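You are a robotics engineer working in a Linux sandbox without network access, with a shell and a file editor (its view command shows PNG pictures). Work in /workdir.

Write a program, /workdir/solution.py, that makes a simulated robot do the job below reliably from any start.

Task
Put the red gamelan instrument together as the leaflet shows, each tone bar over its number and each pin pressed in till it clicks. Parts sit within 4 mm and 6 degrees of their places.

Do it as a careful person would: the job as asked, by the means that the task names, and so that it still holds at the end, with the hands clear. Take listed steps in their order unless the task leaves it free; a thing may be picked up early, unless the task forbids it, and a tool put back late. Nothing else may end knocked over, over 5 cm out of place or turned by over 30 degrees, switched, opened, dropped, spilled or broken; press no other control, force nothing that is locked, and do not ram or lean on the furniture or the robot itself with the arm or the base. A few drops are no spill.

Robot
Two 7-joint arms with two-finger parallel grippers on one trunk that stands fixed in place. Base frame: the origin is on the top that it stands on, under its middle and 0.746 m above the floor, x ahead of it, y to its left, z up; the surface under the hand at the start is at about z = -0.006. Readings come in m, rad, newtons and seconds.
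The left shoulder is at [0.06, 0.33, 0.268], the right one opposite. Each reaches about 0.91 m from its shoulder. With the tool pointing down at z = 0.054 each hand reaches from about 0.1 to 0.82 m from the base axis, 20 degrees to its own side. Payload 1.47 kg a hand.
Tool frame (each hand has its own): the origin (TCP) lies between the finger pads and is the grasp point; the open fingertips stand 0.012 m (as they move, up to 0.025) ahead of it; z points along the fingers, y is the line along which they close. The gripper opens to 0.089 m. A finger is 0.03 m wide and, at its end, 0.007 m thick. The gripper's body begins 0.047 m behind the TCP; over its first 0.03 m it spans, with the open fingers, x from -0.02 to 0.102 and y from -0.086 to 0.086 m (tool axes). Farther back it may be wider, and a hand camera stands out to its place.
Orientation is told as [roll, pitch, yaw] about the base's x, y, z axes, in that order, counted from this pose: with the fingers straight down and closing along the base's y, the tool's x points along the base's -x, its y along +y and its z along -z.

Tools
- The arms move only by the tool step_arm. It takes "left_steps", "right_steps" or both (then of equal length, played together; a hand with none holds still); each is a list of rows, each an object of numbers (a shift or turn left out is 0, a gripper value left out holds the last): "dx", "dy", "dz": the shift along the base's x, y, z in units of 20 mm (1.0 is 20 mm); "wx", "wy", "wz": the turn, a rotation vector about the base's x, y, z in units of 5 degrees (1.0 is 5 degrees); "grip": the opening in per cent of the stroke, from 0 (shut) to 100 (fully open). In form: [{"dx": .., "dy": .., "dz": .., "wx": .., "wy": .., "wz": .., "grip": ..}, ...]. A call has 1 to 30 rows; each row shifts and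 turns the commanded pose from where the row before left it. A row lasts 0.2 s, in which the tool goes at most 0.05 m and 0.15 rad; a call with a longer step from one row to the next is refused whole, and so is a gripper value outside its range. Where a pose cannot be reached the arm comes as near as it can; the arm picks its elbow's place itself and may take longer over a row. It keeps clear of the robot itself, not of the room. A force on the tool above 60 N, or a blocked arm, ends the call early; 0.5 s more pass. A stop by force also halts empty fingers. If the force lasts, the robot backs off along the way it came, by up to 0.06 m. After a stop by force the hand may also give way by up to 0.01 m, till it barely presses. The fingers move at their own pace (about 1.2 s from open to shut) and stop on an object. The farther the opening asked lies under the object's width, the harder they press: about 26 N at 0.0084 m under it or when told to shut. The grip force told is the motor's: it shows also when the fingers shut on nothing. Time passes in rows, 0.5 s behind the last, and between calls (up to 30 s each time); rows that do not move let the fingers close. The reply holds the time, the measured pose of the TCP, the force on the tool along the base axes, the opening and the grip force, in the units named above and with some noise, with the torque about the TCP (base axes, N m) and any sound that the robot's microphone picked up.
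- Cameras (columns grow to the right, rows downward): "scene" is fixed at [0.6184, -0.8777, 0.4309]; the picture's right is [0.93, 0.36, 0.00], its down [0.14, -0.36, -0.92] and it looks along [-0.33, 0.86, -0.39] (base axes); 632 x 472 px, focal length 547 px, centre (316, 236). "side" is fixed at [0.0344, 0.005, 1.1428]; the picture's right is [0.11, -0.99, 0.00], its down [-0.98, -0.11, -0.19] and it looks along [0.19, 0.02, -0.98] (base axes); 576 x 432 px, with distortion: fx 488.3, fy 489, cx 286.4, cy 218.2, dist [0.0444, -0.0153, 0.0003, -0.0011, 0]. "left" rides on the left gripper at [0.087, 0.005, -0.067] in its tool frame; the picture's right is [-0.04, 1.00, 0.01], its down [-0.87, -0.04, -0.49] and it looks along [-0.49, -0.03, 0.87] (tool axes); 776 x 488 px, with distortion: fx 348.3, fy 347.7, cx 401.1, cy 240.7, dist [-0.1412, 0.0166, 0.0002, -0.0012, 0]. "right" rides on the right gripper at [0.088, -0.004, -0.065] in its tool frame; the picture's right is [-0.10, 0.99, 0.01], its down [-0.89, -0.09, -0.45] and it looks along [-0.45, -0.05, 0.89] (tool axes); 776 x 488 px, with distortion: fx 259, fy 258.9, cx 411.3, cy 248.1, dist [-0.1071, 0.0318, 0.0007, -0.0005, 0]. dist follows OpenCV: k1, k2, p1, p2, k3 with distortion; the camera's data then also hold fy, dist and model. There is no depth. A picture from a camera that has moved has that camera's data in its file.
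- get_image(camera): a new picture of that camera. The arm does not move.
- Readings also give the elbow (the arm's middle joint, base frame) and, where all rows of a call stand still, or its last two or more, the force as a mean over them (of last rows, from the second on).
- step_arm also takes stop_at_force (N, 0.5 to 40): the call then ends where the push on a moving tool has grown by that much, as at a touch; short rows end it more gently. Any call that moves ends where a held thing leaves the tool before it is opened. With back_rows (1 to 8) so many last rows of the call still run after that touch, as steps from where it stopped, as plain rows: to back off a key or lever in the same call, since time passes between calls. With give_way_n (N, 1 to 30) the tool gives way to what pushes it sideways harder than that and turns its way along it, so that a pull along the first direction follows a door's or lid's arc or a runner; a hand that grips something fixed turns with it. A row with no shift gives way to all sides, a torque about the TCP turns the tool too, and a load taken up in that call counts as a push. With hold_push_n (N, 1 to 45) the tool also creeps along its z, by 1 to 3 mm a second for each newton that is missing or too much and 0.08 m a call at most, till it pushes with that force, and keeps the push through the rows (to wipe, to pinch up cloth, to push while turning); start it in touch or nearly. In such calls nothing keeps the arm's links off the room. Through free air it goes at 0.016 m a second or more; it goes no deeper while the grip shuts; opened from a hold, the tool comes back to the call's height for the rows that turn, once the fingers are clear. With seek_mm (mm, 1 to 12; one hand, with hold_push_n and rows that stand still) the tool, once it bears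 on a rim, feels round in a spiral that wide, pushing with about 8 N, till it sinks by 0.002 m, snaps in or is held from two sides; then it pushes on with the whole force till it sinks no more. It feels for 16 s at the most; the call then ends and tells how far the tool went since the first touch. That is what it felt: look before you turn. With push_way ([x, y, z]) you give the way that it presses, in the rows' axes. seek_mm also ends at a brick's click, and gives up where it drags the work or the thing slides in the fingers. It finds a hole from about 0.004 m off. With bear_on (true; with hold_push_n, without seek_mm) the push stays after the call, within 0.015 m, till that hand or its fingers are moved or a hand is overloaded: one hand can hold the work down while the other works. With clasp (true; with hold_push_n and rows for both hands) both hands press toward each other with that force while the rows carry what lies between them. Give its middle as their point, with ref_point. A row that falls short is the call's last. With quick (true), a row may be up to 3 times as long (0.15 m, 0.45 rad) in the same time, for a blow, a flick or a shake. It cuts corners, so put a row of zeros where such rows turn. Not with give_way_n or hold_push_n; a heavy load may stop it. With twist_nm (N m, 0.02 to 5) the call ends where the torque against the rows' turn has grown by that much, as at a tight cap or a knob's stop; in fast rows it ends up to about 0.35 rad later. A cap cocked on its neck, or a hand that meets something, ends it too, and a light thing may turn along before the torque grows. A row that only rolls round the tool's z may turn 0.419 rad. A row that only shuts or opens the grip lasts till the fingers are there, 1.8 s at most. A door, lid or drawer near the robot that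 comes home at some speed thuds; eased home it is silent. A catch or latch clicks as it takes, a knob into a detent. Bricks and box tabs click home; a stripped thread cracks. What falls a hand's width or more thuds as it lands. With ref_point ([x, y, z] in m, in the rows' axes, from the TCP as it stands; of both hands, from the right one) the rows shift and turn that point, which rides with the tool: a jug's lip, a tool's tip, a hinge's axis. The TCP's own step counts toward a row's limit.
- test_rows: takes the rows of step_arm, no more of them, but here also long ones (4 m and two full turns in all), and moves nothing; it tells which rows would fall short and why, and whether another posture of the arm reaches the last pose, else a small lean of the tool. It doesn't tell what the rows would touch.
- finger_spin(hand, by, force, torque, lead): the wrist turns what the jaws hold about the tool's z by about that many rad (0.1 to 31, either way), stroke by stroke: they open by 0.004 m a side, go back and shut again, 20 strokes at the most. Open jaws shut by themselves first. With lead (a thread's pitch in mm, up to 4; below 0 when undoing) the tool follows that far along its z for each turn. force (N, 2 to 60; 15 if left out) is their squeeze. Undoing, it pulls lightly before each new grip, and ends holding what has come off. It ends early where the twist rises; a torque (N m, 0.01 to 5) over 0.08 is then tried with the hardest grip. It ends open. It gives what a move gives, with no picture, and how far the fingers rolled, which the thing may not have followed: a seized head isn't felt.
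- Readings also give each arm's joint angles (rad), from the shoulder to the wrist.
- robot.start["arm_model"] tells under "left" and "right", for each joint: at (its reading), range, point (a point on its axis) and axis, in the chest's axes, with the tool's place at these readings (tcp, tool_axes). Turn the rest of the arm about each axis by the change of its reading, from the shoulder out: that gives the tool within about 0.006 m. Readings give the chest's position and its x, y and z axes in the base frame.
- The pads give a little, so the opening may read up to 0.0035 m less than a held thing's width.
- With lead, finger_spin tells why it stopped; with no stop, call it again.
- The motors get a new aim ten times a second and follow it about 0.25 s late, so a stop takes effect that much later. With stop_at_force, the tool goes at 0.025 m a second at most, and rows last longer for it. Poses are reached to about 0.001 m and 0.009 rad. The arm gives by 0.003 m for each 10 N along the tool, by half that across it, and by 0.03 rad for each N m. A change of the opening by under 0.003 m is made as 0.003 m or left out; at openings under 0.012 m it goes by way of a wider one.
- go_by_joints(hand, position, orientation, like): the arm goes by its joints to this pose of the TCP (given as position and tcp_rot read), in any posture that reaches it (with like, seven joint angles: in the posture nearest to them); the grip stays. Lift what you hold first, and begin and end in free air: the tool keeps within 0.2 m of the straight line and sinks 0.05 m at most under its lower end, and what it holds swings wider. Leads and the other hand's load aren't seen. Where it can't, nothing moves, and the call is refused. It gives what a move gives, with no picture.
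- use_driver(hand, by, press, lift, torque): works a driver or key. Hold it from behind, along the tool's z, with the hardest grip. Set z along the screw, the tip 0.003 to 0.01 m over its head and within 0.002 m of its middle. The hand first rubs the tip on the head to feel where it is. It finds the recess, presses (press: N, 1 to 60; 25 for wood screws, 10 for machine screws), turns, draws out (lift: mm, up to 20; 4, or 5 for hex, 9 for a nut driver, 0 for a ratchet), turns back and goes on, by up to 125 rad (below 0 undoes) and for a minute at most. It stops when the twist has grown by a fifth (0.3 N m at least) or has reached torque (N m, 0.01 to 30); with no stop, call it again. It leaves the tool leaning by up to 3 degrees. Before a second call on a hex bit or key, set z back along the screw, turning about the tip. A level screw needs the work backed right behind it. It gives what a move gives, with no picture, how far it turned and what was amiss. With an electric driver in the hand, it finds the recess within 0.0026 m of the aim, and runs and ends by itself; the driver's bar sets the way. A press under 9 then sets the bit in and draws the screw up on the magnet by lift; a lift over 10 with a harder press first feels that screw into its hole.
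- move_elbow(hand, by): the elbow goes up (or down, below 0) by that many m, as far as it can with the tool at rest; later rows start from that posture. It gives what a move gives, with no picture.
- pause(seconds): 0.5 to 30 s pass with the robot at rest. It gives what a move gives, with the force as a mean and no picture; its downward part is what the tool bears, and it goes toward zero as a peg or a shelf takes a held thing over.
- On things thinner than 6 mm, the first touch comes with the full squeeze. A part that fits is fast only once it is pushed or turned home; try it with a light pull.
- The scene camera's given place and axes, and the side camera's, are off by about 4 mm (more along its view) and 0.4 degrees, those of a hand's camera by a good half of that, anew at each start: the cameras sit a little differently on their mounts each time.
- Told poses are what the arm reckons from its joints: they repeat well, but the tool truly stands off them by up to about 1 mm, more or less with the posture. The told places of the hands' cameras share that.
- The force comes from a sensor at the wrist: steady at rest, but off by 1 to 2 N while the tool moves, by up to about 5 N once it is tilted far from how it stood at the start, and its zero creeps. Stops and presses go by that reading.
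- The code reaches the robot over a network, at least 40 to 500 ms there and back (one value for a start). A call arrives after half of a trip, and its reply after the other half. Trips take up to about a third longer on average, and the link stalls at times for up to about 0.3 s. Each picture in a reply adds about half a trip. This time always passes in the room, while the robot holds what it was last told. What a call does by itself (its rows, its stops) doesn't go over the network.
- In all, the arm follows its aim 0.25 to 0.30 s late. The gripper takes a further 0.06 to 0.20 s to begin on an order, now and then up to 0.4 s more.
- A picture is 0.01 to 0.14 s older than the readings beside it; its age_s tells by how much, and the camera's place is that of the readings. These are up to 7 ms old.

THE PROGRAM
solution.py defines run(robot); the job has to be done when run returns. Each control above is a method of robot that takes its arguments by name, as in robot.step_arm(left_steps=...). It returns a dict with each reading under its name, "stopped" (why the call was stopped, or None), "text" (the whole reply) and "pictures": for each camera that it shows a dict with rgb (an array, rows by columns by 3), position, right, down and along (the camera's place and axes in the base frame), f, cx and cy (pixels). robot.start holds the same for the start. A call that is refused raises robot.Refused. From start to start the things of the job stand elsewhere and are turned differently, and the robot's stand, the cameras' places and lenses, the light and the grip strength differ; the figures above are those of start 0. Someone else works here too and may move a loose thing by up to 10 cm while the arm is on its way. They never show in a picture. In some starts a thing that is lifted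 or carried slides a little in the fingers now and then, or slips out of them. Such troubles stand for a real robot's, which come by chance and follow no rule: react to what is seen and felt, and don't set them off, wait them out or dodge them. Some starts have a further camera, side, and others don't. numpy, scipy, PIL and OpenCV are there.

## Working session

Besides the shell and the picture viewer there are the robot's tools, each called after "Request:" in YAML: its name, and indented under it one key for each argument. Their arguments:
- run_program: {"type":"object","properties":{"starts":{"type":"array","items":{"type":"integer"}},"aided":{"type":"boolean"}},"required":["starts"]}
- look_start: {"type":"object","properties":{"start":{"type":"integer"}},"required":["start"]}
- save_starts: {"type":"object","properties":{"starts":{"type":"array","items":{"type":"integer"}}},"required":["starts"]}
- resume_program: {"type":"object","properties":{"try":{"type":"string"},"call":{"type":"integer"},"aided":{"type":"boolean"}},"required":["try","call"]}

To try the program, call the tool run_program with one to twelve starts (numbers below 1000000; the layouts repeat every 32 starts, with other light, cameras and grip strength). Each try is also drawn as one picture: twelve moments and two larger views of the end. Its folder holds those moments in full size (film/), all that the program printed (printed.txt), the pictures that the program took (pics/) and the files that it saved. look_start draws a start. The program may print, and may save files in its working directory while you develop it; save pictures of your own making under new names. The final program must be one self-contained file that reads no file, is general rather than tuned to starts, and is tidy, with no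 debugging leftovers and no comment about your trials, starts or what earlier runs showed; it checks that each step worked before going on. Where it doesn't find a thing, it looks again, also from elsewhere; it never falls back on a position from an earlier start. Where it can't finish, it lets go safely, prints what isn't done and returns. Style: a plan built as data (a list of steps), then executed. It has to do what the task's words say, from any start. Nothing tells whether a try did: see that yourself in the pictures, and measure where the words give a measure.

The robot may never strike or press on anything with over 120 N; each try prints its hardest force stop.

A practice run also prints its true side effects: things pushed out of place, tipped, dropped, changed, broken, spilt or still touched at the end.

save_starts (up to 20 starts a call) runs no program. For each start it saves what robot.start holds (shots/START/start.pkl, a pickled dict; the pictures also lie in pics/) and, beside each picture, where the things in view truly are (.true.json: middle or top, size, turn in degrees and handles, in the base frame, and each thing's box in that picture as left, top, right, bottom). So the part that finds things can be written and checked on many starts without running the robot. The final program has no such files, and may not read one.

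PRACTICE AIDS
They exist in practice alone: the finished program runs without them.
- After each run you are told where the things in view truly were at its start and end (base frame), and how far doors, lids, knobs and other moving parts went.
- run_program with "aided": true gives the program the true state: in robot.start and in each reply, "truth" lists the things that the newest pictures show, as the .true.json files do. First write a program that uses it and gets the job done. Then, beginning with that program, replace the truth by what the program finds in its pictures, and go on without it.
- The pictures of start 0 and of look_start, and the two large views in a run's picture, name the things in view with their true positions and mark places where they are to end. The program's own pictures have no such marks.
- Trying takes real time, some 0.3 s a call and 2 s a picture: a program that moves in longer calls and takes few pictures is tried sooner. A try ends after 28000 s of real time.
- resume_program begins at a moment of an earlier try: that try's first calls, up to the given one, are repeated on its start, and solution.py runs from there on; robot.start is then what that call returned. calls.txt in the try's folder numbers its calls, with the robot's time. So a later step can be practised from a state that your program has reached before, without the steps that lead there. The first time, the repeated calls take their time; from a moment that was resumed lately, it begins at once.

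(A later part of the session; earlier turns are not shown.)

```bash
cd /workdir && cat src/90_job.py
```

```text
# --------------------------------------------------------------------------
# The job
# --------------------------------------------------------------------------

Step = namedtuple("Step", "task kind seat entry engaged push pinned", defaults=[None])
LIGHT_TOUCH, TOUCH, FIRM_PUSH, ATTEMPTS = 4.0, 6.0, 50.0, 12
PECKS = np.array([(0, 0), (0, 0), (3, 0), (-3, 0), (1.5, 2.7), (-1.5, -2.7), (-1.5, 2.7), (1.5, -2.7), (6, 0), (-6, 0), (9, 0), (-9, 0)]) * MM


def build_plan(scale):
    """The leaflet's steps.

    A seat is told in the trough's frame. A part enters at entry above it, is led in with the force push,
    and may be let go once it is lower than engaged. A pin goes through the bar of the step pinned, and is
    then pressed till it clicks.
    """
    bars = []
    bars += [Bar(scale, index, bars) for index in range(7)]
    pin, scroll, mallet = Pin(scale), Scroll(scale), Mallet(scale)
    laying = [Step(f"lay {bar.name} over its number", bar, pose(at=(x, 0, 0.008)), 0.019, 0.004, 4) for bar, x in zip(bars, BAR_X)]
    pinning = [Step(f"press in the pin of {step.kind.name}", pin, pose(UPRIGHT, (x, -y, 0.022)), 0.032, PIN_ENGAGED, 8, step)
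               for step, x, y in zip(laying, BAR_X, BAR_HOLE_Y)]
    return [*laying, *pinning,
            Step("fit the left scroll", scroll, pose(UPRIGHT, -MORTISE_X * EX), 0.022, 0.007, 10),
            Step("fit the right scroll", scroll, HALF_TURN @ pose(UPRIGHT, -MORTISE_X * EX), 0.022, 0.007, 10),
            Step("lay the mallet in its cradles", mallet, pose(turn(EZ, -np.pi / 2), (-0.008, -0.108, -0.0205)), 0.014, 0.009, 4)]


class Job:
    def __init__(self, robot):
        self.room = Room()
        self.body = Body(robot, self.room)
        self.stock = Stock(self.body, self.room)
        self.planner = Planner(self.body, self.room, self.stock)
        self.attitudes, self.attempts, self.begun = dict.fromkeys(HANDS, TOOL_DOWN), Counter(), set()

    def creep(self, hand, goal, force=TOUCH, speed=0.025):
        """Moves toward the goal till the hand feels that force; returns how far short it stays."""
        self.body.glide(hand, goal, speed, stop_at_force=force)
        return norm(self.body.tool(hand)[:3, 3] - goal[:3, 3])

    def measure_load(self, hand, view):
        """Finds how the load lies between the pads, along which it may have slid or turned."""
        load, tool = self.body.loads[hand], self.body.tool(hand)
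        shape, pads = load.kind.shape, tool @ pose(at=0.018 * EZ)
        x, z, pitch = combos(np.arange(-12, 13, 2) * MM, np.arange(-6, 11, 2) * MM, np.arange(-32, 33, 4) * DEGREE)
        slips = pose(turn(EY, pitch), np.c_[x, 0 * x, z]) @ inv(pads) @ tool @ load.frame
        doubts = 0.3 * np.tanh(norm(np.c_[2 * x, z, 0.04 * pitch]) / 0.01)
        held = slips[np.argmax(shape.match([view], pads @ slips, 0.002) - doubts)]
        twist, share = fit_edges([view], lambda twist, _: shape.edges(pads @ nudge(twist) @ held, view.eye), shape.paint.tint,
                                 (0.002, 0.0004, 0.002, 0.002, 0.02, 0.003), (8, 5, 3))
        if share < 0.3:
            raise Setback(f"the {load.kind.name} has turned in the fingers")
        load.frame = inv(tool) @ pads @ nudge(twist) @ held

    def take_hold(self, hand, part):
        """Notes the part as the hand's load; the pads have centred it and set it square."""
        kind, tool = part.kind, self.body.tool(hand)
        held, pads = inv(tool) @ part.frame, pose(at=0.018 * EZ)
        across = unit(held[1, :3] * [1, 0, 1]) if kind.shape.is_round else np.round(held[1, :3])
        across = held[:3, :3] @ across
        if across[1] > 0.97:
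            held = pads @ nudge(np.r_[0, 0, 0, np.cross(across, EY)]) @ inv(pads) @ held
        points = carry(held, kind.points)
        y = points[(np.abs(points[:, 0]) < FINGER_HALF) & (points[:, 2] < tip_reach(self.body.opening(hand))), 1]
        self.body.loads[hand] = Part(kind, shifted(held, -(y.min() + y.max()) / 2 * EY) if len(y) else held)

    def pick_up(self, part, way, clutter):
        body, hand, tool = self.body, way.hand, part.frame @ way.grasp["tool"]
        self.planner.misses.append(tool)
        body.travel(hand, way.postures)
        body.grip(hand, way.opening)
        if self.creep(hand, backed(tool, STANDOFF)) > 0.005:
            raise Setback(f"the hand met something above the {part.kind.name}")
        view = body.look(hand)
        sight = np.linspace(part.points[::5], view.eye, 30)
        in_sight = view.sees(sight[0]) & (clutter.distance(sight[2:]) > 0.003).all(0)
        if in_sight.mean() > 0.6 and not part.kind.shows(view, part.frame):
            raise Setback(f"the {part.kind.name} is no longer where it was")
        if self.creep(hand, tool, LIGHT_TOUCH) > 0.004 or body.grip(hand, 0) < EMPTY:
            self.creep(hand, backed(body.tool(hand), STANDOFF), 20)
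            raise Setback(f"the fingers did not get hold of the {part.kind.name}")
        self.stock.loose.remove(part)
        self.take_hold(hand, part)
        self.attitudes[hand] = tool[:3, :3]
        if self.creep(hand, shifted(body.tool(hand), 0.03 * EZ), 40) > 0.015:
            self.stock.loose.append(self.let_go(hand, -STANDOFF * tool[:3, 2]))
            raise Setback(f"the {part.kind.name} does not come free")
        body.rise(hand)
        self.planner.misses.pop()

    def let_go(self, hand, away):
        """Opens the fingers a little and draws them back by that shift; returns the part as it was left."""
        body = self.body
        load, tool, body.loads[hand] = body.loads[hand], body.tool(hand), None
        body.grip(hand, eased(body.opening(hand), 0.005))
        self.creep(hand, shifted(body.tool(hand), away), 20)
        return Part(load.kind, tool @ load.frame)

    def set_down(self, hand):
        goal = self.planner.resting_place(hand, self.body.loads[hand], self.attitudes[hand])
        if goal.cost >= NEVER:
            raise Setback("there is no free place on the table")
        self.planner.rests.append(goal.tool[:3, 3])
        self.body.travel(hand, goal.postures)
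        if self.creep(hand, shifted(goal.tool, 0.01 * EZ)) < 0.005:
            self.creep(hand, shifted(goal.tool, -0.04 * EZ), 3, 0.01)
        self.stock.loose.append(self.let_go(hand, 0.03 * EZ))

    def hand_over(self, giver, seat):
        body, taker, load = self.body, OTHER[giver], self.body.loads[giver]
        cost, grasp, postures = self.planner.meeting(giver, load.kind, inv(load.frame), body.opening(giver), seat)
        if cost >= NEVER:
            raise Setback(f"the {load.kind.name} cannot be handed over as it is held")
        body.travel(giver, postures[giver][::-1])
        body.rise(taker)
        body.grip(taker, eased(grasp["width"], 0.006))
        body.follow(taker, body.route(taker, postures[taker][0], True))
        tool = body.tool(giver) @ load.frame @ grasp["tool"]
        body.move(taker, backed(tool, 0.03), 0.05)
        if self.creep(taker, tool, LIGHT_TOUCH) < 0.003:
            with suppress(Slip):
                body.grip(taker, 0)
        if abs(body.opening(taker) - grasp["width"]) > 0.005:
            body.grip(taker, eased(grasp["width"], 0.006))
            self.creep(taker, backed(body.tool(taker), STANDOFF), 20)
            raise Setback(f"the {taker} hand did not get hold of the {load.kind.name}")
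        self.take_hold(taker, Part(load.kind, tool @ inv(grasp["tool"])))
        self.attitudes[taker] = TOOL_DOWN
        self.let_go(giver, -STANDOFF * body.tool(giver)[:3, 2])
        return taker

    def lift(self, kind, seat, reluctance):
        """Picks up a part of this kind, for the seat or, with none, to shift it; returns the way it was taken.

        If another kind of part lies over it, that one is picked up instead, to be shifted.
        """
        parts, views = self.stock.seek(kind, reluctance)
        clutters = {part: Clutter(self.room, part, views) for part in parts}
        ways = {part: self.planner.choose(part, seat, clutter) for part, clutter in clutters.items()}
        part, way = min(ways.items(), key=lambda option: option[1].cost)
        if seat is not None and way.cost > kind.shift_cost + 6:
            for other in self.stock.believed:
                if other.kind not in kind.family and KDTree(other.points[:, :2]).query(part.points[:, :2])[0].min() < 0.012:
                    return self.lift(other.kind, None, lambda rival: 10 * norm(rival.centre - other.centre))
        if way.cost >= NEVER:
            self.planner.misses.append(part.frame)
            raise Setback(f"the fingers cannot get at the {kind.name}")
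        self.pick_up(part, way, clutters[part])
        return way

    def fetch(self, kind, seat):
        """Gets a part of this kind into a hand, held ready for the seat; returns the hand."""
        def reluctance(part):
            missed = sum(norm(miss[:3, 3] - part.centre) < 0.05 for miss in self.planner.misses)
            return 0.3 * missed - 0.3 * norm(part.centre - seat[:3, 3]) - (not part.views)

        for _ in range(4):
            way = self.lift(kind, seat, reluctance)
            if way.grasp["use"] != SHIFT:
                return way.hand if way.grasp["use"] == FIT else self.hand_over(way.hand, seat)
            self.set_down(way.hand)
        raise Setback(f"no {kind.name} could be fetched")

    def hole_offset(self, laying, view):
        """How far the hole of a bar that is to be pinned lies off its socket."""
        bar, seat = laying.kind, self.room.place(laying.seat)
        seen = bar.seen_near([view], seat)
        return np.zeros(3) if seen is None else carry(seen - seat, -bar.hole_y * EY) * [1, 1, 0]

    def lead_in(self, hand, step, bottom):
        """Pushes a load that has entered on, each time from where the hand has given way to; returns how far short it stays."""
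        mark, engaged = step.entry * self.room.scale - 0.002, step.engaged * self.room.scale
        while engaged <= (short := self.body.tool(hand)[2, 3] - bottom) < mark:
            self.creep(hand, shifted(self.body.tool(hand), -(short + 0.005) * EZ), step.push, 0.012)
            mark = short - MM
        return short

    def insert(self, hand, step):
        """Lowers the load into its seat, feeling round if it is blocked; a pin draws its bar into line on the way."""
        body, room, load = self.body, self.room, self.body.loads[hand]
        goal = self.planner.landing(hand, load.kind, inv(load.frame), body.opening(hand), room.place(step.seat))
        if goal.cost >= NEVER:
            raise Setback(f"the {load.kind.name} cannot be fitted as it is held")
        seat, entry = goal.tool @ load.frame, step.entry * room.scale * EZ
        body.travel(hand, goal.postures)
        self.begun.add(step.task)
        for peck in PECKS:
            self.creep(hand, shifted(seat @ inv(load.frame), entry + 0.018 * EZ))
            view = body.look(hand)
            if isinstance(load.kind, Bar):
                self.measure_load(hand, view)
            view.block([Solid(carry(body.tool(hand), load.corners))])
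            seen = room.trough_drift([view]) @ seat
            if norm(seen[:3, 3] - seat[:3, 3]) > 0.005:
                raise Setback("the trough has moved")
            tool = (seen if isinstance(load.kind, Bar) else seat) @ inv(load.frame)
            tool = shifted(tool, unit(tool[:3, :2] @ peck * [1, 1, 0]) * norm(peck))
            stops = [entry + 0.005 * EZ, entry - 0.008 * EZ]
            if step.pinned:
                stops = [*(stops + self.hole_offset(step.pinned, view)), entry - 0.009 * EZ]
            for stop in stops:
                if body.glide(hand, shifted(tool, stop), 0.012, stop_at_force=LIGHT_TOUCH):
                    break
            short = self.lead_in(hand, step, tool[2, 3])
            if short < step.engaged * room.scale:
                return
            body.move(hand, shifted(body.tool(hand), entry + (0.012 - min(short, entry[2])) * EZ), 0.04)
        raise Setback(f"the {load.kind.name} does not go in")

    def go_over(self, step):
        """Brings an empty hand over the step's seat; returns the hand."""
        options = [(goal.cost, hand, goal.postures) for hand in HANDS
                   for _, goal in self.planner.fittings(hand, step.kind, self.room.place(step.seat))]
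        if not options:
            raise NoWay("neither hand gets over the place")
        _, hand, postures = cheapest(options)
        self.body.travel(hand, postures)
        return hand

    def press(self, hand, step):
        """Presses a pin home with the shut fingertips, in small steps that make up for the arm's giving way."""
        body, pin = self.body, Part(step.kind, self.room.place(step.seat))
        top = pose(body.tool(hand)[:3, :3], [*pin.frame[:2, 3], pin.points[:, 2].max()])
        home = backed(top, tip_reach(0) - carry(inv(top), pin.points)[:, 2].min())
        body.grip(hand, 0)
        self.creep(hand, shifted(home, 0.024 * EZ))
        self.creep(hand, shifted(home, -0.008 * EZ), 3, 0.008)
        pushed = np.zeros(6)
        for _ in range(30):
            miss, force = twist_between(body.tool(hand), home), body.force(hand)
            play = 0.005 if "snap" in body.heard else 0.0025 if force[2] > FIRM_PUSH else 0
            if play or not -0.022 < miss[2] < 0.004:
                break
            push = np.r_[0.9 * miss[:2] + 0.0003 * force[:2], -0.003, 0.9 * miss[3:]]
            pushed += push
            if body.step(hand, push, 0.008):
                pushed[:] = 0
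        body.step(hand, np.r_[0.012 * EZ, 0, 0, 0] - pushed, 0.06)
        if abs(miss[2]) >= play:
            raise Setback("the pin did not click home")

    def carry_out(self, step):
        """Does one step; if an earlier try got to the seat, it first looks at what that try has left."""
        body, room, stock = self.body, self.room, self.stock
        body.heard, again = "", step.task in self.begun
        if again and stock.inspect(step):
            if step.pinned:
                self.press(self.go_over(step), step)
        elif again and step.pinned and not stock.inspect(step.pinned):
            stock.loose.append(Part(step.pinned.kind, room.place(room.fitted.pop(step.pinned.task).seat)))
            raise Setback(f"{step.pinned.kind.name} has left its place")
        else:
            hand = self.fetch(step.kind, room.place(step.seat))
            self.insert(hand, step)
            stock.loose.append(self.let_go(hand, -0.035 * body.tool(hand)[:3, 2]))
            if step.pinned:
                self.press(hand, step)
            body.rise(hand)
            if not (step.pinned or (isinstance(step.kind, Bar) and stock.sits(step, [body.look(hand)])) or stock.inspect(step)):
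                raise Setback(f"the {step.kind.name} is not seen in its place")
        room.fitted[step.task], self.planner.rests = step, []
        stock.loose = [part for part in stock.loose if part.kind is not step.kind or norm(part.centre - room.seated[-1].centre) > 0.025]

    def recover(self):
        """Empties the hands and lifts them clear; what has slipped out is expected below."""
        body = self.body
        for hand, load in body.loads.items():
            body.loads[hand] = None
            if load and body.grip(hand, 0) < EMPTY:
                frame = body.tool(hand) @ load.frame
                self.stock.loose.append(Part(load.kind, shifted(frame, (self.room.table_z + 0.02 - frame[2, 3]) * EZ)))
            elif load:
                body.loads[hand] = load
                self.set_down(hand)
            body.rise(hand)

    def withdraw(self):
        for hand in HANDS:
            self.body.park(hand)

    def attempt(self, task, action, *arguments):
        """Tries the action once, starting with empty hands; tells whether it worked."""
        try:
            self.recover()
            action(*arguments)
        except Setback as setback:
            print(f"Trying to {task}: {setback}")
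            self.attempts[task] += setback.attempts
            return False
        return True

    def persist(self, task, action):
        return any(self.attempt(task, action) for _ in range(ATTEMPTS))

    def execute(self, plan):
        """Takes the steps in their order, as far as it gets."""
        while (to_do := [step for step in plan if step.task not in self.room.fitted]) and self.attempts[to_do[0].task] < ATTEMPTS:
            self.attempt(to_do[0].task, self.carry_out, to_do[0])
        if not self.persist("take the hands away", self.withdraw):
            print("Not done: take the hands away")
        print("Not done: " + "; ".join(step.task for step in to_do) if to_do else "The instrument is complete.")


def run(robot):
    job = Job(robot)
    if not job.persist("measure the room", job.stock.measure_room):
        print("Not done: the trough was not found, so nothing is fitted.")
        return
    plan = build_plan(job.room.scale)
    for kind, count in Counter(step.kind.family[0] for step in plan).items():
        job.stock.take_stock(kind, job.stock.overviews, 3 + 3 * count)
    job.execute(plan)
```

```bash
cd /workdir && cat src/40_kinds.py
```

```text
# --------------------------------------------------------------------------
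# The kinds of parts: how they look, lie and are held. Each has its length along y.
# --------------------------------------------------------------------------

UPRIGHT, HALF_TURN = turn(EX, np.pi / 2), pose(turn(EZ, np.pi))
LEVEL = np.array([1, 1, 0, 0, 0, 1])
FIT, PASS, SHIFT = range(3)
GRASP = np.dtype([("use", int), ("tool", float, (4, 4)), ("width", float), ("cost", float)])
BLACK = Paint((-0.5, -1.2, -1.1), (0, -0.33, -0.12), (1.25, 0.17, 0.3))
STEEL = Paint((4.2, -2.3, -0.7), (1.25, -0.28, -0.1), (FAR, 0.12, 0.32), middling=True)
GLINT = Paint((2.0, -1.7, 2.2), STEEL.low, STEEL.high)
GOLD = Paint((1.2, 1.8, -1.0), (1.25, -0.15, 0.2), (FAR, 0.48, FAR))
KNOB = Paint((-2.5, 0, 1.6), (0, -0.33, -0.12), (1.65, 0.42, 0.5))
HOLE = Paint((-1.0, -1.0, 0.5))
JADE = Paint((-1.8, 6.0, -4.2), (0, -FAR, 0.22), (FAR, -0.3, FAR))
CURL = Paint((3.0, 0, 0), (1.25, -0.45, 0.25), (FAR, 0.15, FAR))
WOOD = Paint((2.0, 0, -1.2), (1.15, -0.05, 0.33), (FAR, 0.4, FAR))
BROWN = Paint((3.0, -4.8, 1.4), (1.05, 0.27, 0.2), (1.65, 0.75, FAR), middling=True)


def spun_points(profile, step):
    """Points on the body that the half profile (radius, y) sweeps about y."""
    rim = np.unique(outline(profile, step, closed=False).reshape(-1, 3), axis=0)
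    return carry(pose(turn(EY, around(8))), rim).reshape(-1, 3)


def drawn_points(segments, half, layers):
    """Points on the body that is the outline drawn out along z."""
    rim = segments[:, 0]
    face = np.concatenate([rim, rim.mean(0) + 0.66 * (rim - rim.mean(0)), rim.mean(0) + 0.33 * (rim - rim.mean(0))])
    return np.concatenate([face + z * EZ for z in np.linspace(-half, half, layers)])


def both_sides(profile, step, paint, depth, bulge):
    """The two pieces of a round shape that a half profile gives; seen aslant, its ends bulge."""
    right = outline(profile, step, closed=False)
    return [(side, paint, depth, bulge * np.sqrt(np.max(side[..., 0] ** 2) - side[..., 0] ** 2), True)
            for side in (right, right[::-1, ::-1] * [-1, 1, 1])]


def spots(view, paint, size, z, wanted):
    """Where, at height z, the picture shows spots of that paint and size; the clearest first."""
    sigma = max(0.35 * size * view.focal[0] / (view.eye[2] - z), 1.0)
    value = view.log @ paint.tint.astype(np.float32)
    response = cv2.GaussianBlur(value, (0, 0), 0.6 * sigma) - cv2.GaussianBlur(value, (0, 0), 1.6 * sigma)
    response = cv2.GaussianBlur(np.clip(response, 0, 0.8) * paint.suits(view.log), (0, 0), 0.6 * sigma)
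    peaks = (response == ndimage.maximum_filter(response, int(2 * sigma + 4))) & (response > 0.06)
    points = view.at_height(np.argwhere(peaks)[:, ::-1], z)
    keep = wanted(points) & view.sees(points)
    return top_few(points[keep], response[peaks][keep], 40)


class Part:
    """A part as it was last seen."""

    def __init__(self, kind, frame, score=1.0, views=()):
        self.kind, self.frame, self.score, self.views = kind, frame, score, views

    @property
    def points(self):
        return carry(self.frame, self.kind.points)

    @property
    def corners(self):
        return carry(self.frame, box(*zip(self.kind.points.min(0), self.kind.points.max(0))))

    @property
    def centre(self):
        return carry(self.frame, self.kind.shape.centre)

    def overlap(self, others):
        """How much of the part lies over the others in its views; a phantom is pieced together from them."""
        return np.mean([KDTree(unit(cloud(others) - view.eye)).query(unit(self.points - view.eye))[0]
                        < 0.002 / norm(self.centre - view.eye) for view in self.views])


def cloud(parts):
    return np.concatenate([np.full((1, 3), FAR)] + [part.points for part in parts])


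def clearest(parts):
    return max(parts, key=lambda part: part.score)


class Kind:
    """What all kinds share: a clue leads to poses, which are tried against several views.

    A clue is (paint, size, poses about the spot); heights are those that a spot may have. A match
    that scores enough is worth a closer look; one that scores sure is believed.
    A grasp is of use to FIT the part, to PASS it to the other hand, or just to SHIFT it.
    """
    view_count, view_spread, heart, spins, shift_cost, freedom = 4, 0.1, np.zeros(3), pose()[None], 8, np.ones(6)

    def __init__(self, scale):
        self.scale, self.family = scale, [self]

    def pinches(self, use, y, depth, x=(0,), roll=(0,), yaw=(0,), tilt=(0,), slide=(0,), toll=0):
        """Grasps that come from +z and close along x, but for these mm and degrees; first values are best."""
        lists = y, depth, x, roll, yaw, tilt, slide
        y, depth, x, roll, yaw, tilt, slide = values = np.array(combos(*lists), float)
        cost = toll + np.array([0.03, 0.25, 0.03, 0, 0.003, 0.005, 0.06]) @ np.abs(values - values[:, :1])
        rot = turn(EY, roll * DEGREE) @ turn(EZ, yaw * DEGREE) @ turn(EX, tilt * DEGREE) @ axes(-EZ, EY)
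        tips = pose(rot, np.c_[x, y, 0 * x] * MM * self.scale) @ pose(at=np.c_[slide, 0 * x, depth] * MM * self.scale)
        tips = np.concatenate([tips, tips @ HALF_TURN])
        local = carry(inv(tips), self.points)
        between_pads = (np.abs(local[..., 0]) < FINGER_HALF + 0.0015) & (local[..., 2] < 0.002)
        low, high = local[..., 1].min(1, where=between_pads, initial=FAR), local[..., 1].max(1, where=between_pads, initial=-FAR)
        grasps = np.zeros(len(tips), GRASP)
        grasps["use"], grasps["cost"], grasps["width"] = use, np.tile(cost, 2), np.clip(high - low, 0, STROKE)
        grasps["tool"] = tips @ pose(at=np.c_[0 * low, (low + high) / 2, -tip_reach(grasps["width"])])
        return grasps[(high > low) & (high - low < STROKE - 0.01)]

    def guesses(self, views, table_z, wanted):
        """For each spot, the poses that suit its own picture best, at each height that it may have."""
        heights = table_z + self.scale * np.array(self.heights)
        for view, (paint, size, rests) in itertools.product(views, self.clues):
            for spot in spots(view, paint, size, heights[0], wanted):
                frames = shifted(rests, spot)
                scores = self.rough.match([view], frames, self.slack)
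                if scores.max() > 0.6 * self.enough:
                    ways = (heights - heights[0])[:, None] * (view.eye - spot) / (view.eye - spot)[2]
                    yield shifted(top_few(frames, scores, 4)[:, None], ways).reshape(-1, 4, 4)

    def find(self, views, table_z, wanted, tries, others=(), again=()):
        """The parts in the wanted region, besides those others; some may have been found again already."""
        leads, found, kept = [], [*others, *again], list(others)
        for frames in self.guesses(views, table_z, wanted):
            near = best_views(views, carry(frames[0], self.shape.middles), self.view_count)
            above = carry(frames, self.shape.middles)[..., 2].min(1) > table_z - 0.005
            scores = self.rough.match(near, frames, self.slack) * above
            leads.append((scores.max(), top_few(frames, scores, 3), near))
        for _, frames, near in sorted(leads, key=lambda lead: -lead[0]):
            rivals = [part.score for part in found if near and self.same(frames[0], part.frame, near)]
            if near and len(found) < tries + len(others) + len(again) and len(rivals) < 2 and max(rivals, default=0) < 0.65:
                found.append(self.polish(near, frames))
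        found = [part.kind.settle(part, table_z) for part in found[len(others):] if part.score > self.enough]
        for part in sorted(found, key=lambda part: -part.score):
            rests = -0.005 < part.points[:, 2].min() - table_z < 0.09
            if rests and part.overlap(kept) < 0.42 and not any(self.same(part.frame, other.frame, part.views) for other in kept):
                kept.append(part)
        return kept[len(others):]

    def settle(self, part, table_z):
        """The part laid level and, if it is about that low, on the table, provided that its pictures agree."""
        upward = np.abs(part.frame[2, :3]) == np.abs(part.frame[2, :3]).max()
        up = part.frame[:3, :3] @ (upward * np.sign(part.frame[2, :3]))
        frame = pose(turn(unit(np.cross(up, EZ)), np.arccos(min(up[2], 1))), part.centre) @ shifted(part.frame, -part.centre)
        gap = carry(frame, self.points)[:, 2].min() - table_z
        lies = abs(gap) < 0.007
        spread = np.r_[np.where(upward & lies, 1e-5, 0.003), np.where(upward, 0.1, 1e-5)]
        frame, _ = self.shape.fit(part.views, shifted(frame, -gap * lies * EZ), spread)
        score = self.shape.match(part.views, frame, 0.002)
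        agrees = score > part.score - (0.1 if lies or up[2] > 0.99 else 0.02)
        return Part(self, frame, max(score, part.score), part.views) if agrees else part

    def seen_near(self, views, frame):
        """Where the views show a part that should have this pose, slid on the level; None if they don't."""
        frames, _ = self.shape.climb(views, np.array([frame] * 3), np.geomspace(0.008, 0.002, 8), LEVEL)
        upward = np.abs(frame[2, :3]) > 0.7
        spread = np.r_[np.where(upward, 0.0003, 0.001), np.where(upward, 0.02, 0.003)]
        fits = [self.shape.fit(views, start, spread, (6, 4, 3, 2)) for start in (frame, *frames)]
        seen, share = max(fits, key=lambda fit: fit[1] + 0.15 * (fit is fits[0]))
        return seen if share > 0.4 else None

    def sits(self, views, seat):
        seen = self.seen_near(views, seat)
        return seen is not None and norm(carry(seen - seat, self.points)).max() < 0.0045

    def shows(self, view, frame):
        """Whether this one close view shows the part in about that pose."""
        fitted, share = self.shape.fit([view], frame, [0.0003] * 3 + [0.003] * 3, (6, 4, 3))
        return share > 0.35 or self.shape.match([view], np.array([fitted, frame]), 0.003).max() > 0.3

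    def polish(self, views, frames):
        frames, scores = self.shape.climb(views, frames, np.geomspace(1.2 * self.slack, 0.002, 7), self.freedom)
        frame, _ = self.shape.fit(views, frames[scores.argmax()], 1e-6 + self.freedom * np.repeat([0.003, 0.1], 3), (3, 2, 2))
        if self.shape.is_round:
            frame = pose(axes(frame[:3, 1], EZ + 1e-6)[:, [1, 2, 0]], frame[:3, 3])
        return Part(self, frame, self.shape.match(views, frame, 0.002), views)

    def same(self, a, b, views):
        """Whether the two poses cover each other in so many views that they are one thing."""
        a, b = carry(a, self.heart), carry(b, self.heart)
        return np.mean([norm(np.cross(a - b, unit(a - view.eye))) < self.apart for view in views]) > 0.4


class Bar(Kind):
    """The frame lies in the middle; the number reads with +y as its top."""
    heights = (0.025, 0.004, 0.045, 0.063)
    slack, enough, sure, apart = 0.004, 0.35, 0.55, 0.025
    NUMBERS = [[(-5, 7), (1, 11), (1, -10), (-5, -10), (7, -10)],
               [(-6, 7), (-2, 10.5), (3, 10), (6, 6), (4, 1), (-4, -6), (-6, -10), (7, -10)],
               [(-6, 7), (-1, 10.5), (5, 8), (5, 3), (-1, 0.5), (6, -3), (6, -7), (0, -10), (-6, -7)],
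               [(8, -5), (-8, -5), (3, 11), (3.5, -11)],
               [(6, 10.5), (-4, 10.5), (-5, 1), (1, 3), (6, 0), (6, -6), (0, -10), (-6, -7)],
               [(5, 8), (0, 10.5), (-5, 6), (-6, -3), (-2, -10), (4, -9), (6, -4), (3, 2), (-5, 0)],
               [(-7, 10.5), (6, 10.5), (0, -1), (-2, -11)]]

    def __init__(self, scale, index, family):
        self.name, self.scale, self.family = f"tone bar {index + 1}", scale, family
        self.hole_y, half = scale * BAR_HOLE_Y[index], BAR_HOLE_Y[index] + 0.026
        side, end = (outline(line, 0.013, closed=False) for line in ([(0.019, -half), (0.019, half)], [(-0.019, -half), (0.019, -half)]))
        pieces = [(side, GOLD, 0.008, 0.004, False), (end, GOLD, 0.008, 0.004, False),
                  (circle(0.004, 6) - BAR_HOLE_Y[index] * EY, HOLE, 0.004, 0.004, False)]
        pieces += [(segments * [-1, -1, 1], *rest) for segments, *rest in pieces]
        self.shape, self.rough = Shape(pieces, scale), Shape(pieces[:4], scale)
        self.points = scale * drawn_points(rectangle(0.019, half, 0.004), 0.004, 2)
        self.clues = [(HOLE, 0.008, pose(turn(EZ, around(72))) @ pose(at=self.hole_y * EY))]
        self.number = scale * (outline(np.array(self.NUMBERS[index]) * MM, MM, closed=False).mean(1) + 0.004 * EZ)
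        self.grasps = np.concatenate(
            [self.pinches(use, y=(0, -11, 11, -22, 22, -33, 33, -44, 44), depth=(4.5, 3)) for use in (FIT, SHIFT)]
            + [self.pinches(use, y=side * np.array([10, 0, 20, -10]), depth=(depth, depth - 1.5), tilt=[side * tilt], toll=4)
               for use in (FIT, SHIFT) for side in (1, -1) for tilt, depth in ((15, 0.5), (28, -3), (40, -6.5))]
            + [self.pinches(SHIFT, y=(-42, 42), depth=[6], roll=(-15, 15, -25, 25), tilt=(0, -15, 15, -30, 30), toll=6)])

    def polish(self, views, frames):
        """Tells the bars apart by their length, counted from the hole that gave the clue."""
        frame = top_few(*self.rough.climb(views, frames, [self.slack] * 3), 1)[0]
        trials = [(bar, frame @ pose(at=(bar.hole_y - self.hole_y) * EY)) for bar in self.family]
        trials.sort(key=lambda trial: -trial[0].shape.match(views, trial[1], self.slack))
        part = clearest([Kind.polish(bar, views, frame[None]) for bar, frame in trials[:3]])
        part.frame = max((part.frame, part.frame @ HALF_TURN), key=lambda f: part.kind.ink(views, f))
        return part

    def ink(self, views, frame):
        """How much ink lies along the strokes of the number."""
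        strokes = carry(frame, self.number)
        return -sum(view.colour(strokes)[:, :2].mean() for view in views if view.sees(frame[:3, 3]))


class Knob(Kind):
    """The head of a pin that stands in a hole, in wood or brass; nothing else of the pin shows then."""
    heights, freedom = (0.042, 0.036, 0.049, 0.078, 0.086, 0.094), np.array([1, 1, 1, 0, 0, 0])
    slack, enough, apart = 0.003, 0.6, 0.009

    def __init__(self, scale):
        super().__init__(scale)
        self.shape = self.rough = Shape([(arc - 0.002 * EZ, KNOB, 0.003, 0.0065, True) for arc in np.split(circle(0.007, 16), 8)], scale)
        self.points, self.clues = self.shape.middles, [(Paint(KNOB.tint), 0.015, pose()[None])]


class Pin(Kind):
    """The frame lies in the middle of the head; the shaft points along -y."""
    name = "pin"
    heights = (0.0075, 0.018, 0.03, 0.042, 0.063, 0.075, 0.095)
    slack, enough, sure, apart = 0.003, 0.35, 0.58, 0.009
    spins, shift_cost = pose(turn(EY, around(24))), 5.5
    HEAD = np.array([(2.5, -8), (6, -8), (7.5, -8), (7.5, 4), (6.6, 5.2), (4.5, 8), (0, 8)]) * MM
    SHAFT = np.array([(0.6, -42), (2.5, -37), (2.5, -25), (2.5, -8)]) * MM

    def __init__(self, scale):
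        super().__init__(scale)
        dark = 0.9 * self.HEAD
        pieces = [*both_sides(dark[:4], 0.004, BLACK, 0.005, 1.06), *both_sides(dark[3:], 0.006, BLACK, 0.005, 0.95),
                  *both_sides(self.SHAFT[:3], 0.006, STEEL, 0.0025, 0), *both_sides(self.SHAFT[2:], 0.005, STEEL, 0.0025, 0),
                  (outline([(-MM, -0.04), (MM, -0.04)], 1, closed=False), STEEL, 0.003, 0, True)]
        self.shape = self.rough = Shape(pieces, scale, True, 0.3, STEEL, lambda head, up: 0.6 * head ** 3 * (up > 0.97))
        self.knob = Knob(scale)
        self.points = scale * spun_points(np.concatenate([self.SHAFT, self.HEAD[1:]]), 0.003)
        lying = pose(turn(EZ, around(48)))
        leaning = [pose(turn(EZ, around(count)) @ turn(EX, slope * DEGREE)) for count, slope in ((24, -40), (16, 35), (12, 65), (1, 90), (1, -90))]
        self.clues = [(BLACK, 0.015, np.concatenate([lying, *leaning])),
                      (GLINT, 0.005, np.concatenate([lying @ pose(at=y * EY) for y in np.arange(0.012, 0.04, 0.005)]))]
        slides, rolls = (0, -5, 5, -10, 10, -13, 13, -17, 17), (0, -14, 14, -26, 26, -38, 38)
        endwise = self.pinches(SHIFT, y=[-17], depth=(6, 4.5, 3), roll=rolls, yaw=(90, 82, 98, 75, 105), slide=slides, toll=1)
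        ends = carry(inv(endwise["tool"]), scale * box([0], (self.SHAFT[0, 1], 0), [0]))
        self.grasps = np.concatenate([
            *(self.pinches(FIT, y=[0], depth=[5.5 - abs(tilt) / 30], roll=range(0, 180, 15), tilt=[tilt - 90],
                           slide=[0.3 * tilt], toll=abs(tilt) / 60) for tilt in (0, 15, -15, 30, -30)),
            self.pinches(PASS, y=(-28, -33, -39, -44), depth=(6.5, 4.5, 3), roll=(0, -10, 10, -20, 20, -30, 30), tilt=(0, -12, 12, 25)),
            *(self.pinches(use, y=(-35, -40), depth=np.array([6, 4.5]) / np.cos(tilt * DEGREE), yaw=yaws, tilt=[tilt], slide=[15.5], toll=2)
              for tilt in (35, 44) for use, yaws in ((PASS, [0]), (SHIFT, (20, -20, 40, -40)))),
            self.pinches(PASS, y=[-36], depth=(12, 6), roll=range(0, 360, 30), tilt=(45, 65, 90), toll=1),
            self.pinches(SHIFT, y=[-2], depth=(6, 4, 2.5), roll=rolls[:3], tilt=(0, -15, 15, -30, 30, -42, 42, -60), slide=slides),
            self.pinches(SHIFT, y=[-8], depth=(6, 4, 2.5), roll=rolls[:5], yaw=(20, -20, 45, -45), slide=slides, toll=0.3),
            endwise[(np.abs(ends[..., 0]) < FINGER_HALF + np.array([-0.0015, 0.001])).all(1)]])
        self.grasps = self.grasps[(self.grasps["use"] != PASS) | (self.grasps["width"] < 0.008)]

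    def find(self, views, table_z, wanted, tries, others=(), again=()):
        standing = [Part(self, knob.frame @ pose(UPRIGHT), knob.score, knob.views) for knob in self.knob.find(views, table_z, wanted, tries, others)]
        return standing + super().find(views, table_z, wanted, tries, [*others, *standing], again)

    def shows(self, view, frame):
        return super().shows(view, frame) or (frame[2, 1] > 0.99 and self.knob.shows(view, pose(at=frame[:3, 3])))

    def sits(self, views, seat):
        """A pin need not be pressed home yet."""
        knob = self.knob.polish(views, pose(at=seat[:3, 3] + box([0], [0], (0, 0.007, 0.014))))
        return knob.score > 0.5 and norm(knob.frame[:3, 3] - seat[:3, 3]) < PIN_ENGAGED * self.scale


class Scroll(Kind):
    """The frame lies in the middle of the shoulder; the tenon points along -y, the head leans to -x."""
    name = "scroll"
    heights, view_count, heart = (0.035, 0.021, 0.05, 0.065), 6, np.array([-0.01, 0.034, 0])
    slack, enough, sure, apart, view_spread = 0.006, 0.23, 0.42, 0.03, 0.16
    BODY = np.array([(14, 0), (14, 19), (5.5, 34), (4, 40), (3, 56), (-1, 63), (-10, 70.5), (-16, 71.5),
                     (-26, 69.5), (-31, 67), (-37, 56), (-39, 47), (-34, 28), (-21, 13), (-16.5, 0)]) * MM
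    TENON = np.array([(-8.8, -1), (-8.8, -18), (-6.8, -22), (6.8, -22), (8.8, -18), (8.8, -1)]) * MM
    EYE = np.array([-18.7, 50.6, 0]) * MM

    def __init__(self, scale):
        super().__init__(scale)
        angle = np.linspace(1, 11.35 ** 1.6, 18) ** (1 / 1.6)
        curl = (2.55 + angle[:, None] * 5 / np.pi) * heading(angle)[:, :2] + self.EYE[:2] / MM
        line = outline(np.concatenate([curl, [(-1.2, 5)]]) * MM, 0.009, closed=False)
        edge = 0.0009 * unit(np.cross(line[:, 1] - line[:, 0], EZ))[:, None]
        pieces = [(outline(self.BODY, 0.009, closed=False), JADE, 0.008, 0.02, True),
                  (outline(self.TENON, 0.006), WOOD, 0.006, 0.0137, True),
                  (np.concatenate([line + edge, (line - edge)[:, ::-1]]), CURL, 0.0009, 0.02, False)]
        self.shape, self.rough = (Shape(some, scale, False, 1, WOOD, lambda body, up: 0.9 * body * (up > 0.7)) for some in (pieces, pieces[:2]))
        self.points = scale * np.concatenate([drawn_points(outline(self.BODY, 0.004), 0.02, 9),
                                              drawn_points(outline(self.TENON, 0.004), 0.0137, 6)])
        flips = turn(EX, np.array([0, np.pi]))
        tips = np.concatenate([flips, UPRIGHT @ turn(EZ, np.array([0, 62, -45, -105]) * DEGREE)])
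        rests, whirls = (pose((turn(EZ, around(24))[:, None] @ turns).reshape(-1, 3, 3)) for turns in (tips, flips))
        self.clues = [(JADE, 0.05, rests @ pose(at=-self.heart))]
        self.tumbles = pose(at=self.heart) @ pose(Rotation.random(1200, 0).as_matrix()) @ pose(at=-self.heart)
        self.whirls = pose(at=scale * self.EYE) @ whirls @ pose(at=-scale * self.EYE)
        self.grasps = np.concatenate([
            self.pinches(FIT, x=[-12], y=[55], depth=(12, 7), roll=[90], tilt=(-90, -72, -108, -55, -125)),
            self.pinches(PASS, y=(-20, -24), depth=(12, 7, 2), roll=(0, 90, 180, 270), tilt=(0, 15, 30)),
            self.pinches(PASS, y=[-27], depth=(4, 0), roll=(0, 90, 180, 270), tilt=[-20], toll=1.5),
            self.pinches(SHIFT, x=[-15], y=(48, 56), depth=(8, 0), roll=(0, 180, 20, 160, 200, 340),
                         yaw=(0, -30, 30, -60, 60), tilt=(0, -20, 20, -38, 38)),
            self.pinches(SHIFT, x=[-12], y=(38, 50), depth=(4, -4), roll=[90], tilt=range(-180, 180, 20))])
        self.grasps = self.grasps[(self.grasps["use"] != PASS) | (self.grasps["width"] < 0.028 * scale)]

    def shows(self, view, frame):
        """Seen edge on, a scroll has little outline to go by; then its colour tells."""
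        points = carry(frame, self.points[self.points[:, 1] > 0.005] * 0.85 + 0.15 * self.heart)
        return super().shows(view, frame) or np.mean(JADE.suits(view.colour(points)) + ~view.sees(points) > 0.5) > 0.6

    def polish(self, views, frames):
        """A scroll may lean any way, and looks much alike when whirled about its round head: all such turns are tried."""
        hits = [super().polish(views, frames)]
        frames, scores = self.rough.climb(views, frames, [self.slack] * 4)
        frame = frames[scores.argmax()]
        for turns in (self.tumbles, self.whirls, self.tumbles, self.whirls):
            if scores.max() > 0.3 and clearest(hits).score < 0.7:
                frames = top_few(frame @ turns, self.rough.match(views, frame @ turns, 1.3 * self.slack), 24)
                frames, _ = self.rough.climb(views, frames, np.geomspace(1.3, 0.6, 5) * self.slack)
                frames = top_few(*self.shape.climb(views, frames, [0.6 * self.slack]), 4)
                hits += [Kind.polish(self, views, frame[None]) for frame in frames]
                frame = clearest(hits).frame
        return clearest(hits)


class Mallet(Kind):
    """The frame lies in the middle; the head is at +y."""
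    name = "mallet"
    heights = (0.022, 0.017, 0.028, 0.036)
    slack, enough, sure, apart, spins = 0.005, 0.35, 0.5, 0.05, pose(turn(EY, around(36)))
    HANDLE = np.array([(0, -90), (6.5, -89), (6.5, 65)]) * MM
    HEAD = np.array([(6.5, 65), (12, 65), (17.5, 73), (17.5, 82), (12, 90), (0, 90)]) * MM

    def __init__(self, scale):
        super().__init__(scale)
        pieces = both_sides(self.HANDLE, 0.014, BROWN, 0.005, 1) + both_sides(self.HEAD, 0.007, WOOD, 0.008, 0.75)
        self.shape = self.rough = Shape(pieces, scale, True)
        self.points = scale * spun_points(np.concatenate([self.HANDLE, self.HEAD[1:]]), 0.004)
        self.clues = [(WOOD, 0.028, pose(turn(EZ, around(90))) @ pose(at=-0.0775 * scale * EY))]
        self.grasps = np.concatenate([self.pinches(FIT, y=(14, 8, 2), depth=(7, 5), roll=(0, -10, 10, -20, 20)),
                                      self.pinches(SHIFT, y=(30, 44, 0, -25), depth=(6, 4), roll=(0, -20, 20, -35, 35),
                                                   tilt=(0, -20, 20, -35, 35))])

    def sits(self, views, seat):
        """The cradles leave the mallet free lengthwise, so that is measured closely."""
        part = self.polish(views, seat[None])
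        miss = carry(part.frame - seat, box([0], (-0.04, 0.04), [0]))
        return part.score > self.enough and norm(miss).max() < 0.005 and abs(miss[0] @ seat[:3, 1]) < 0.0023
```

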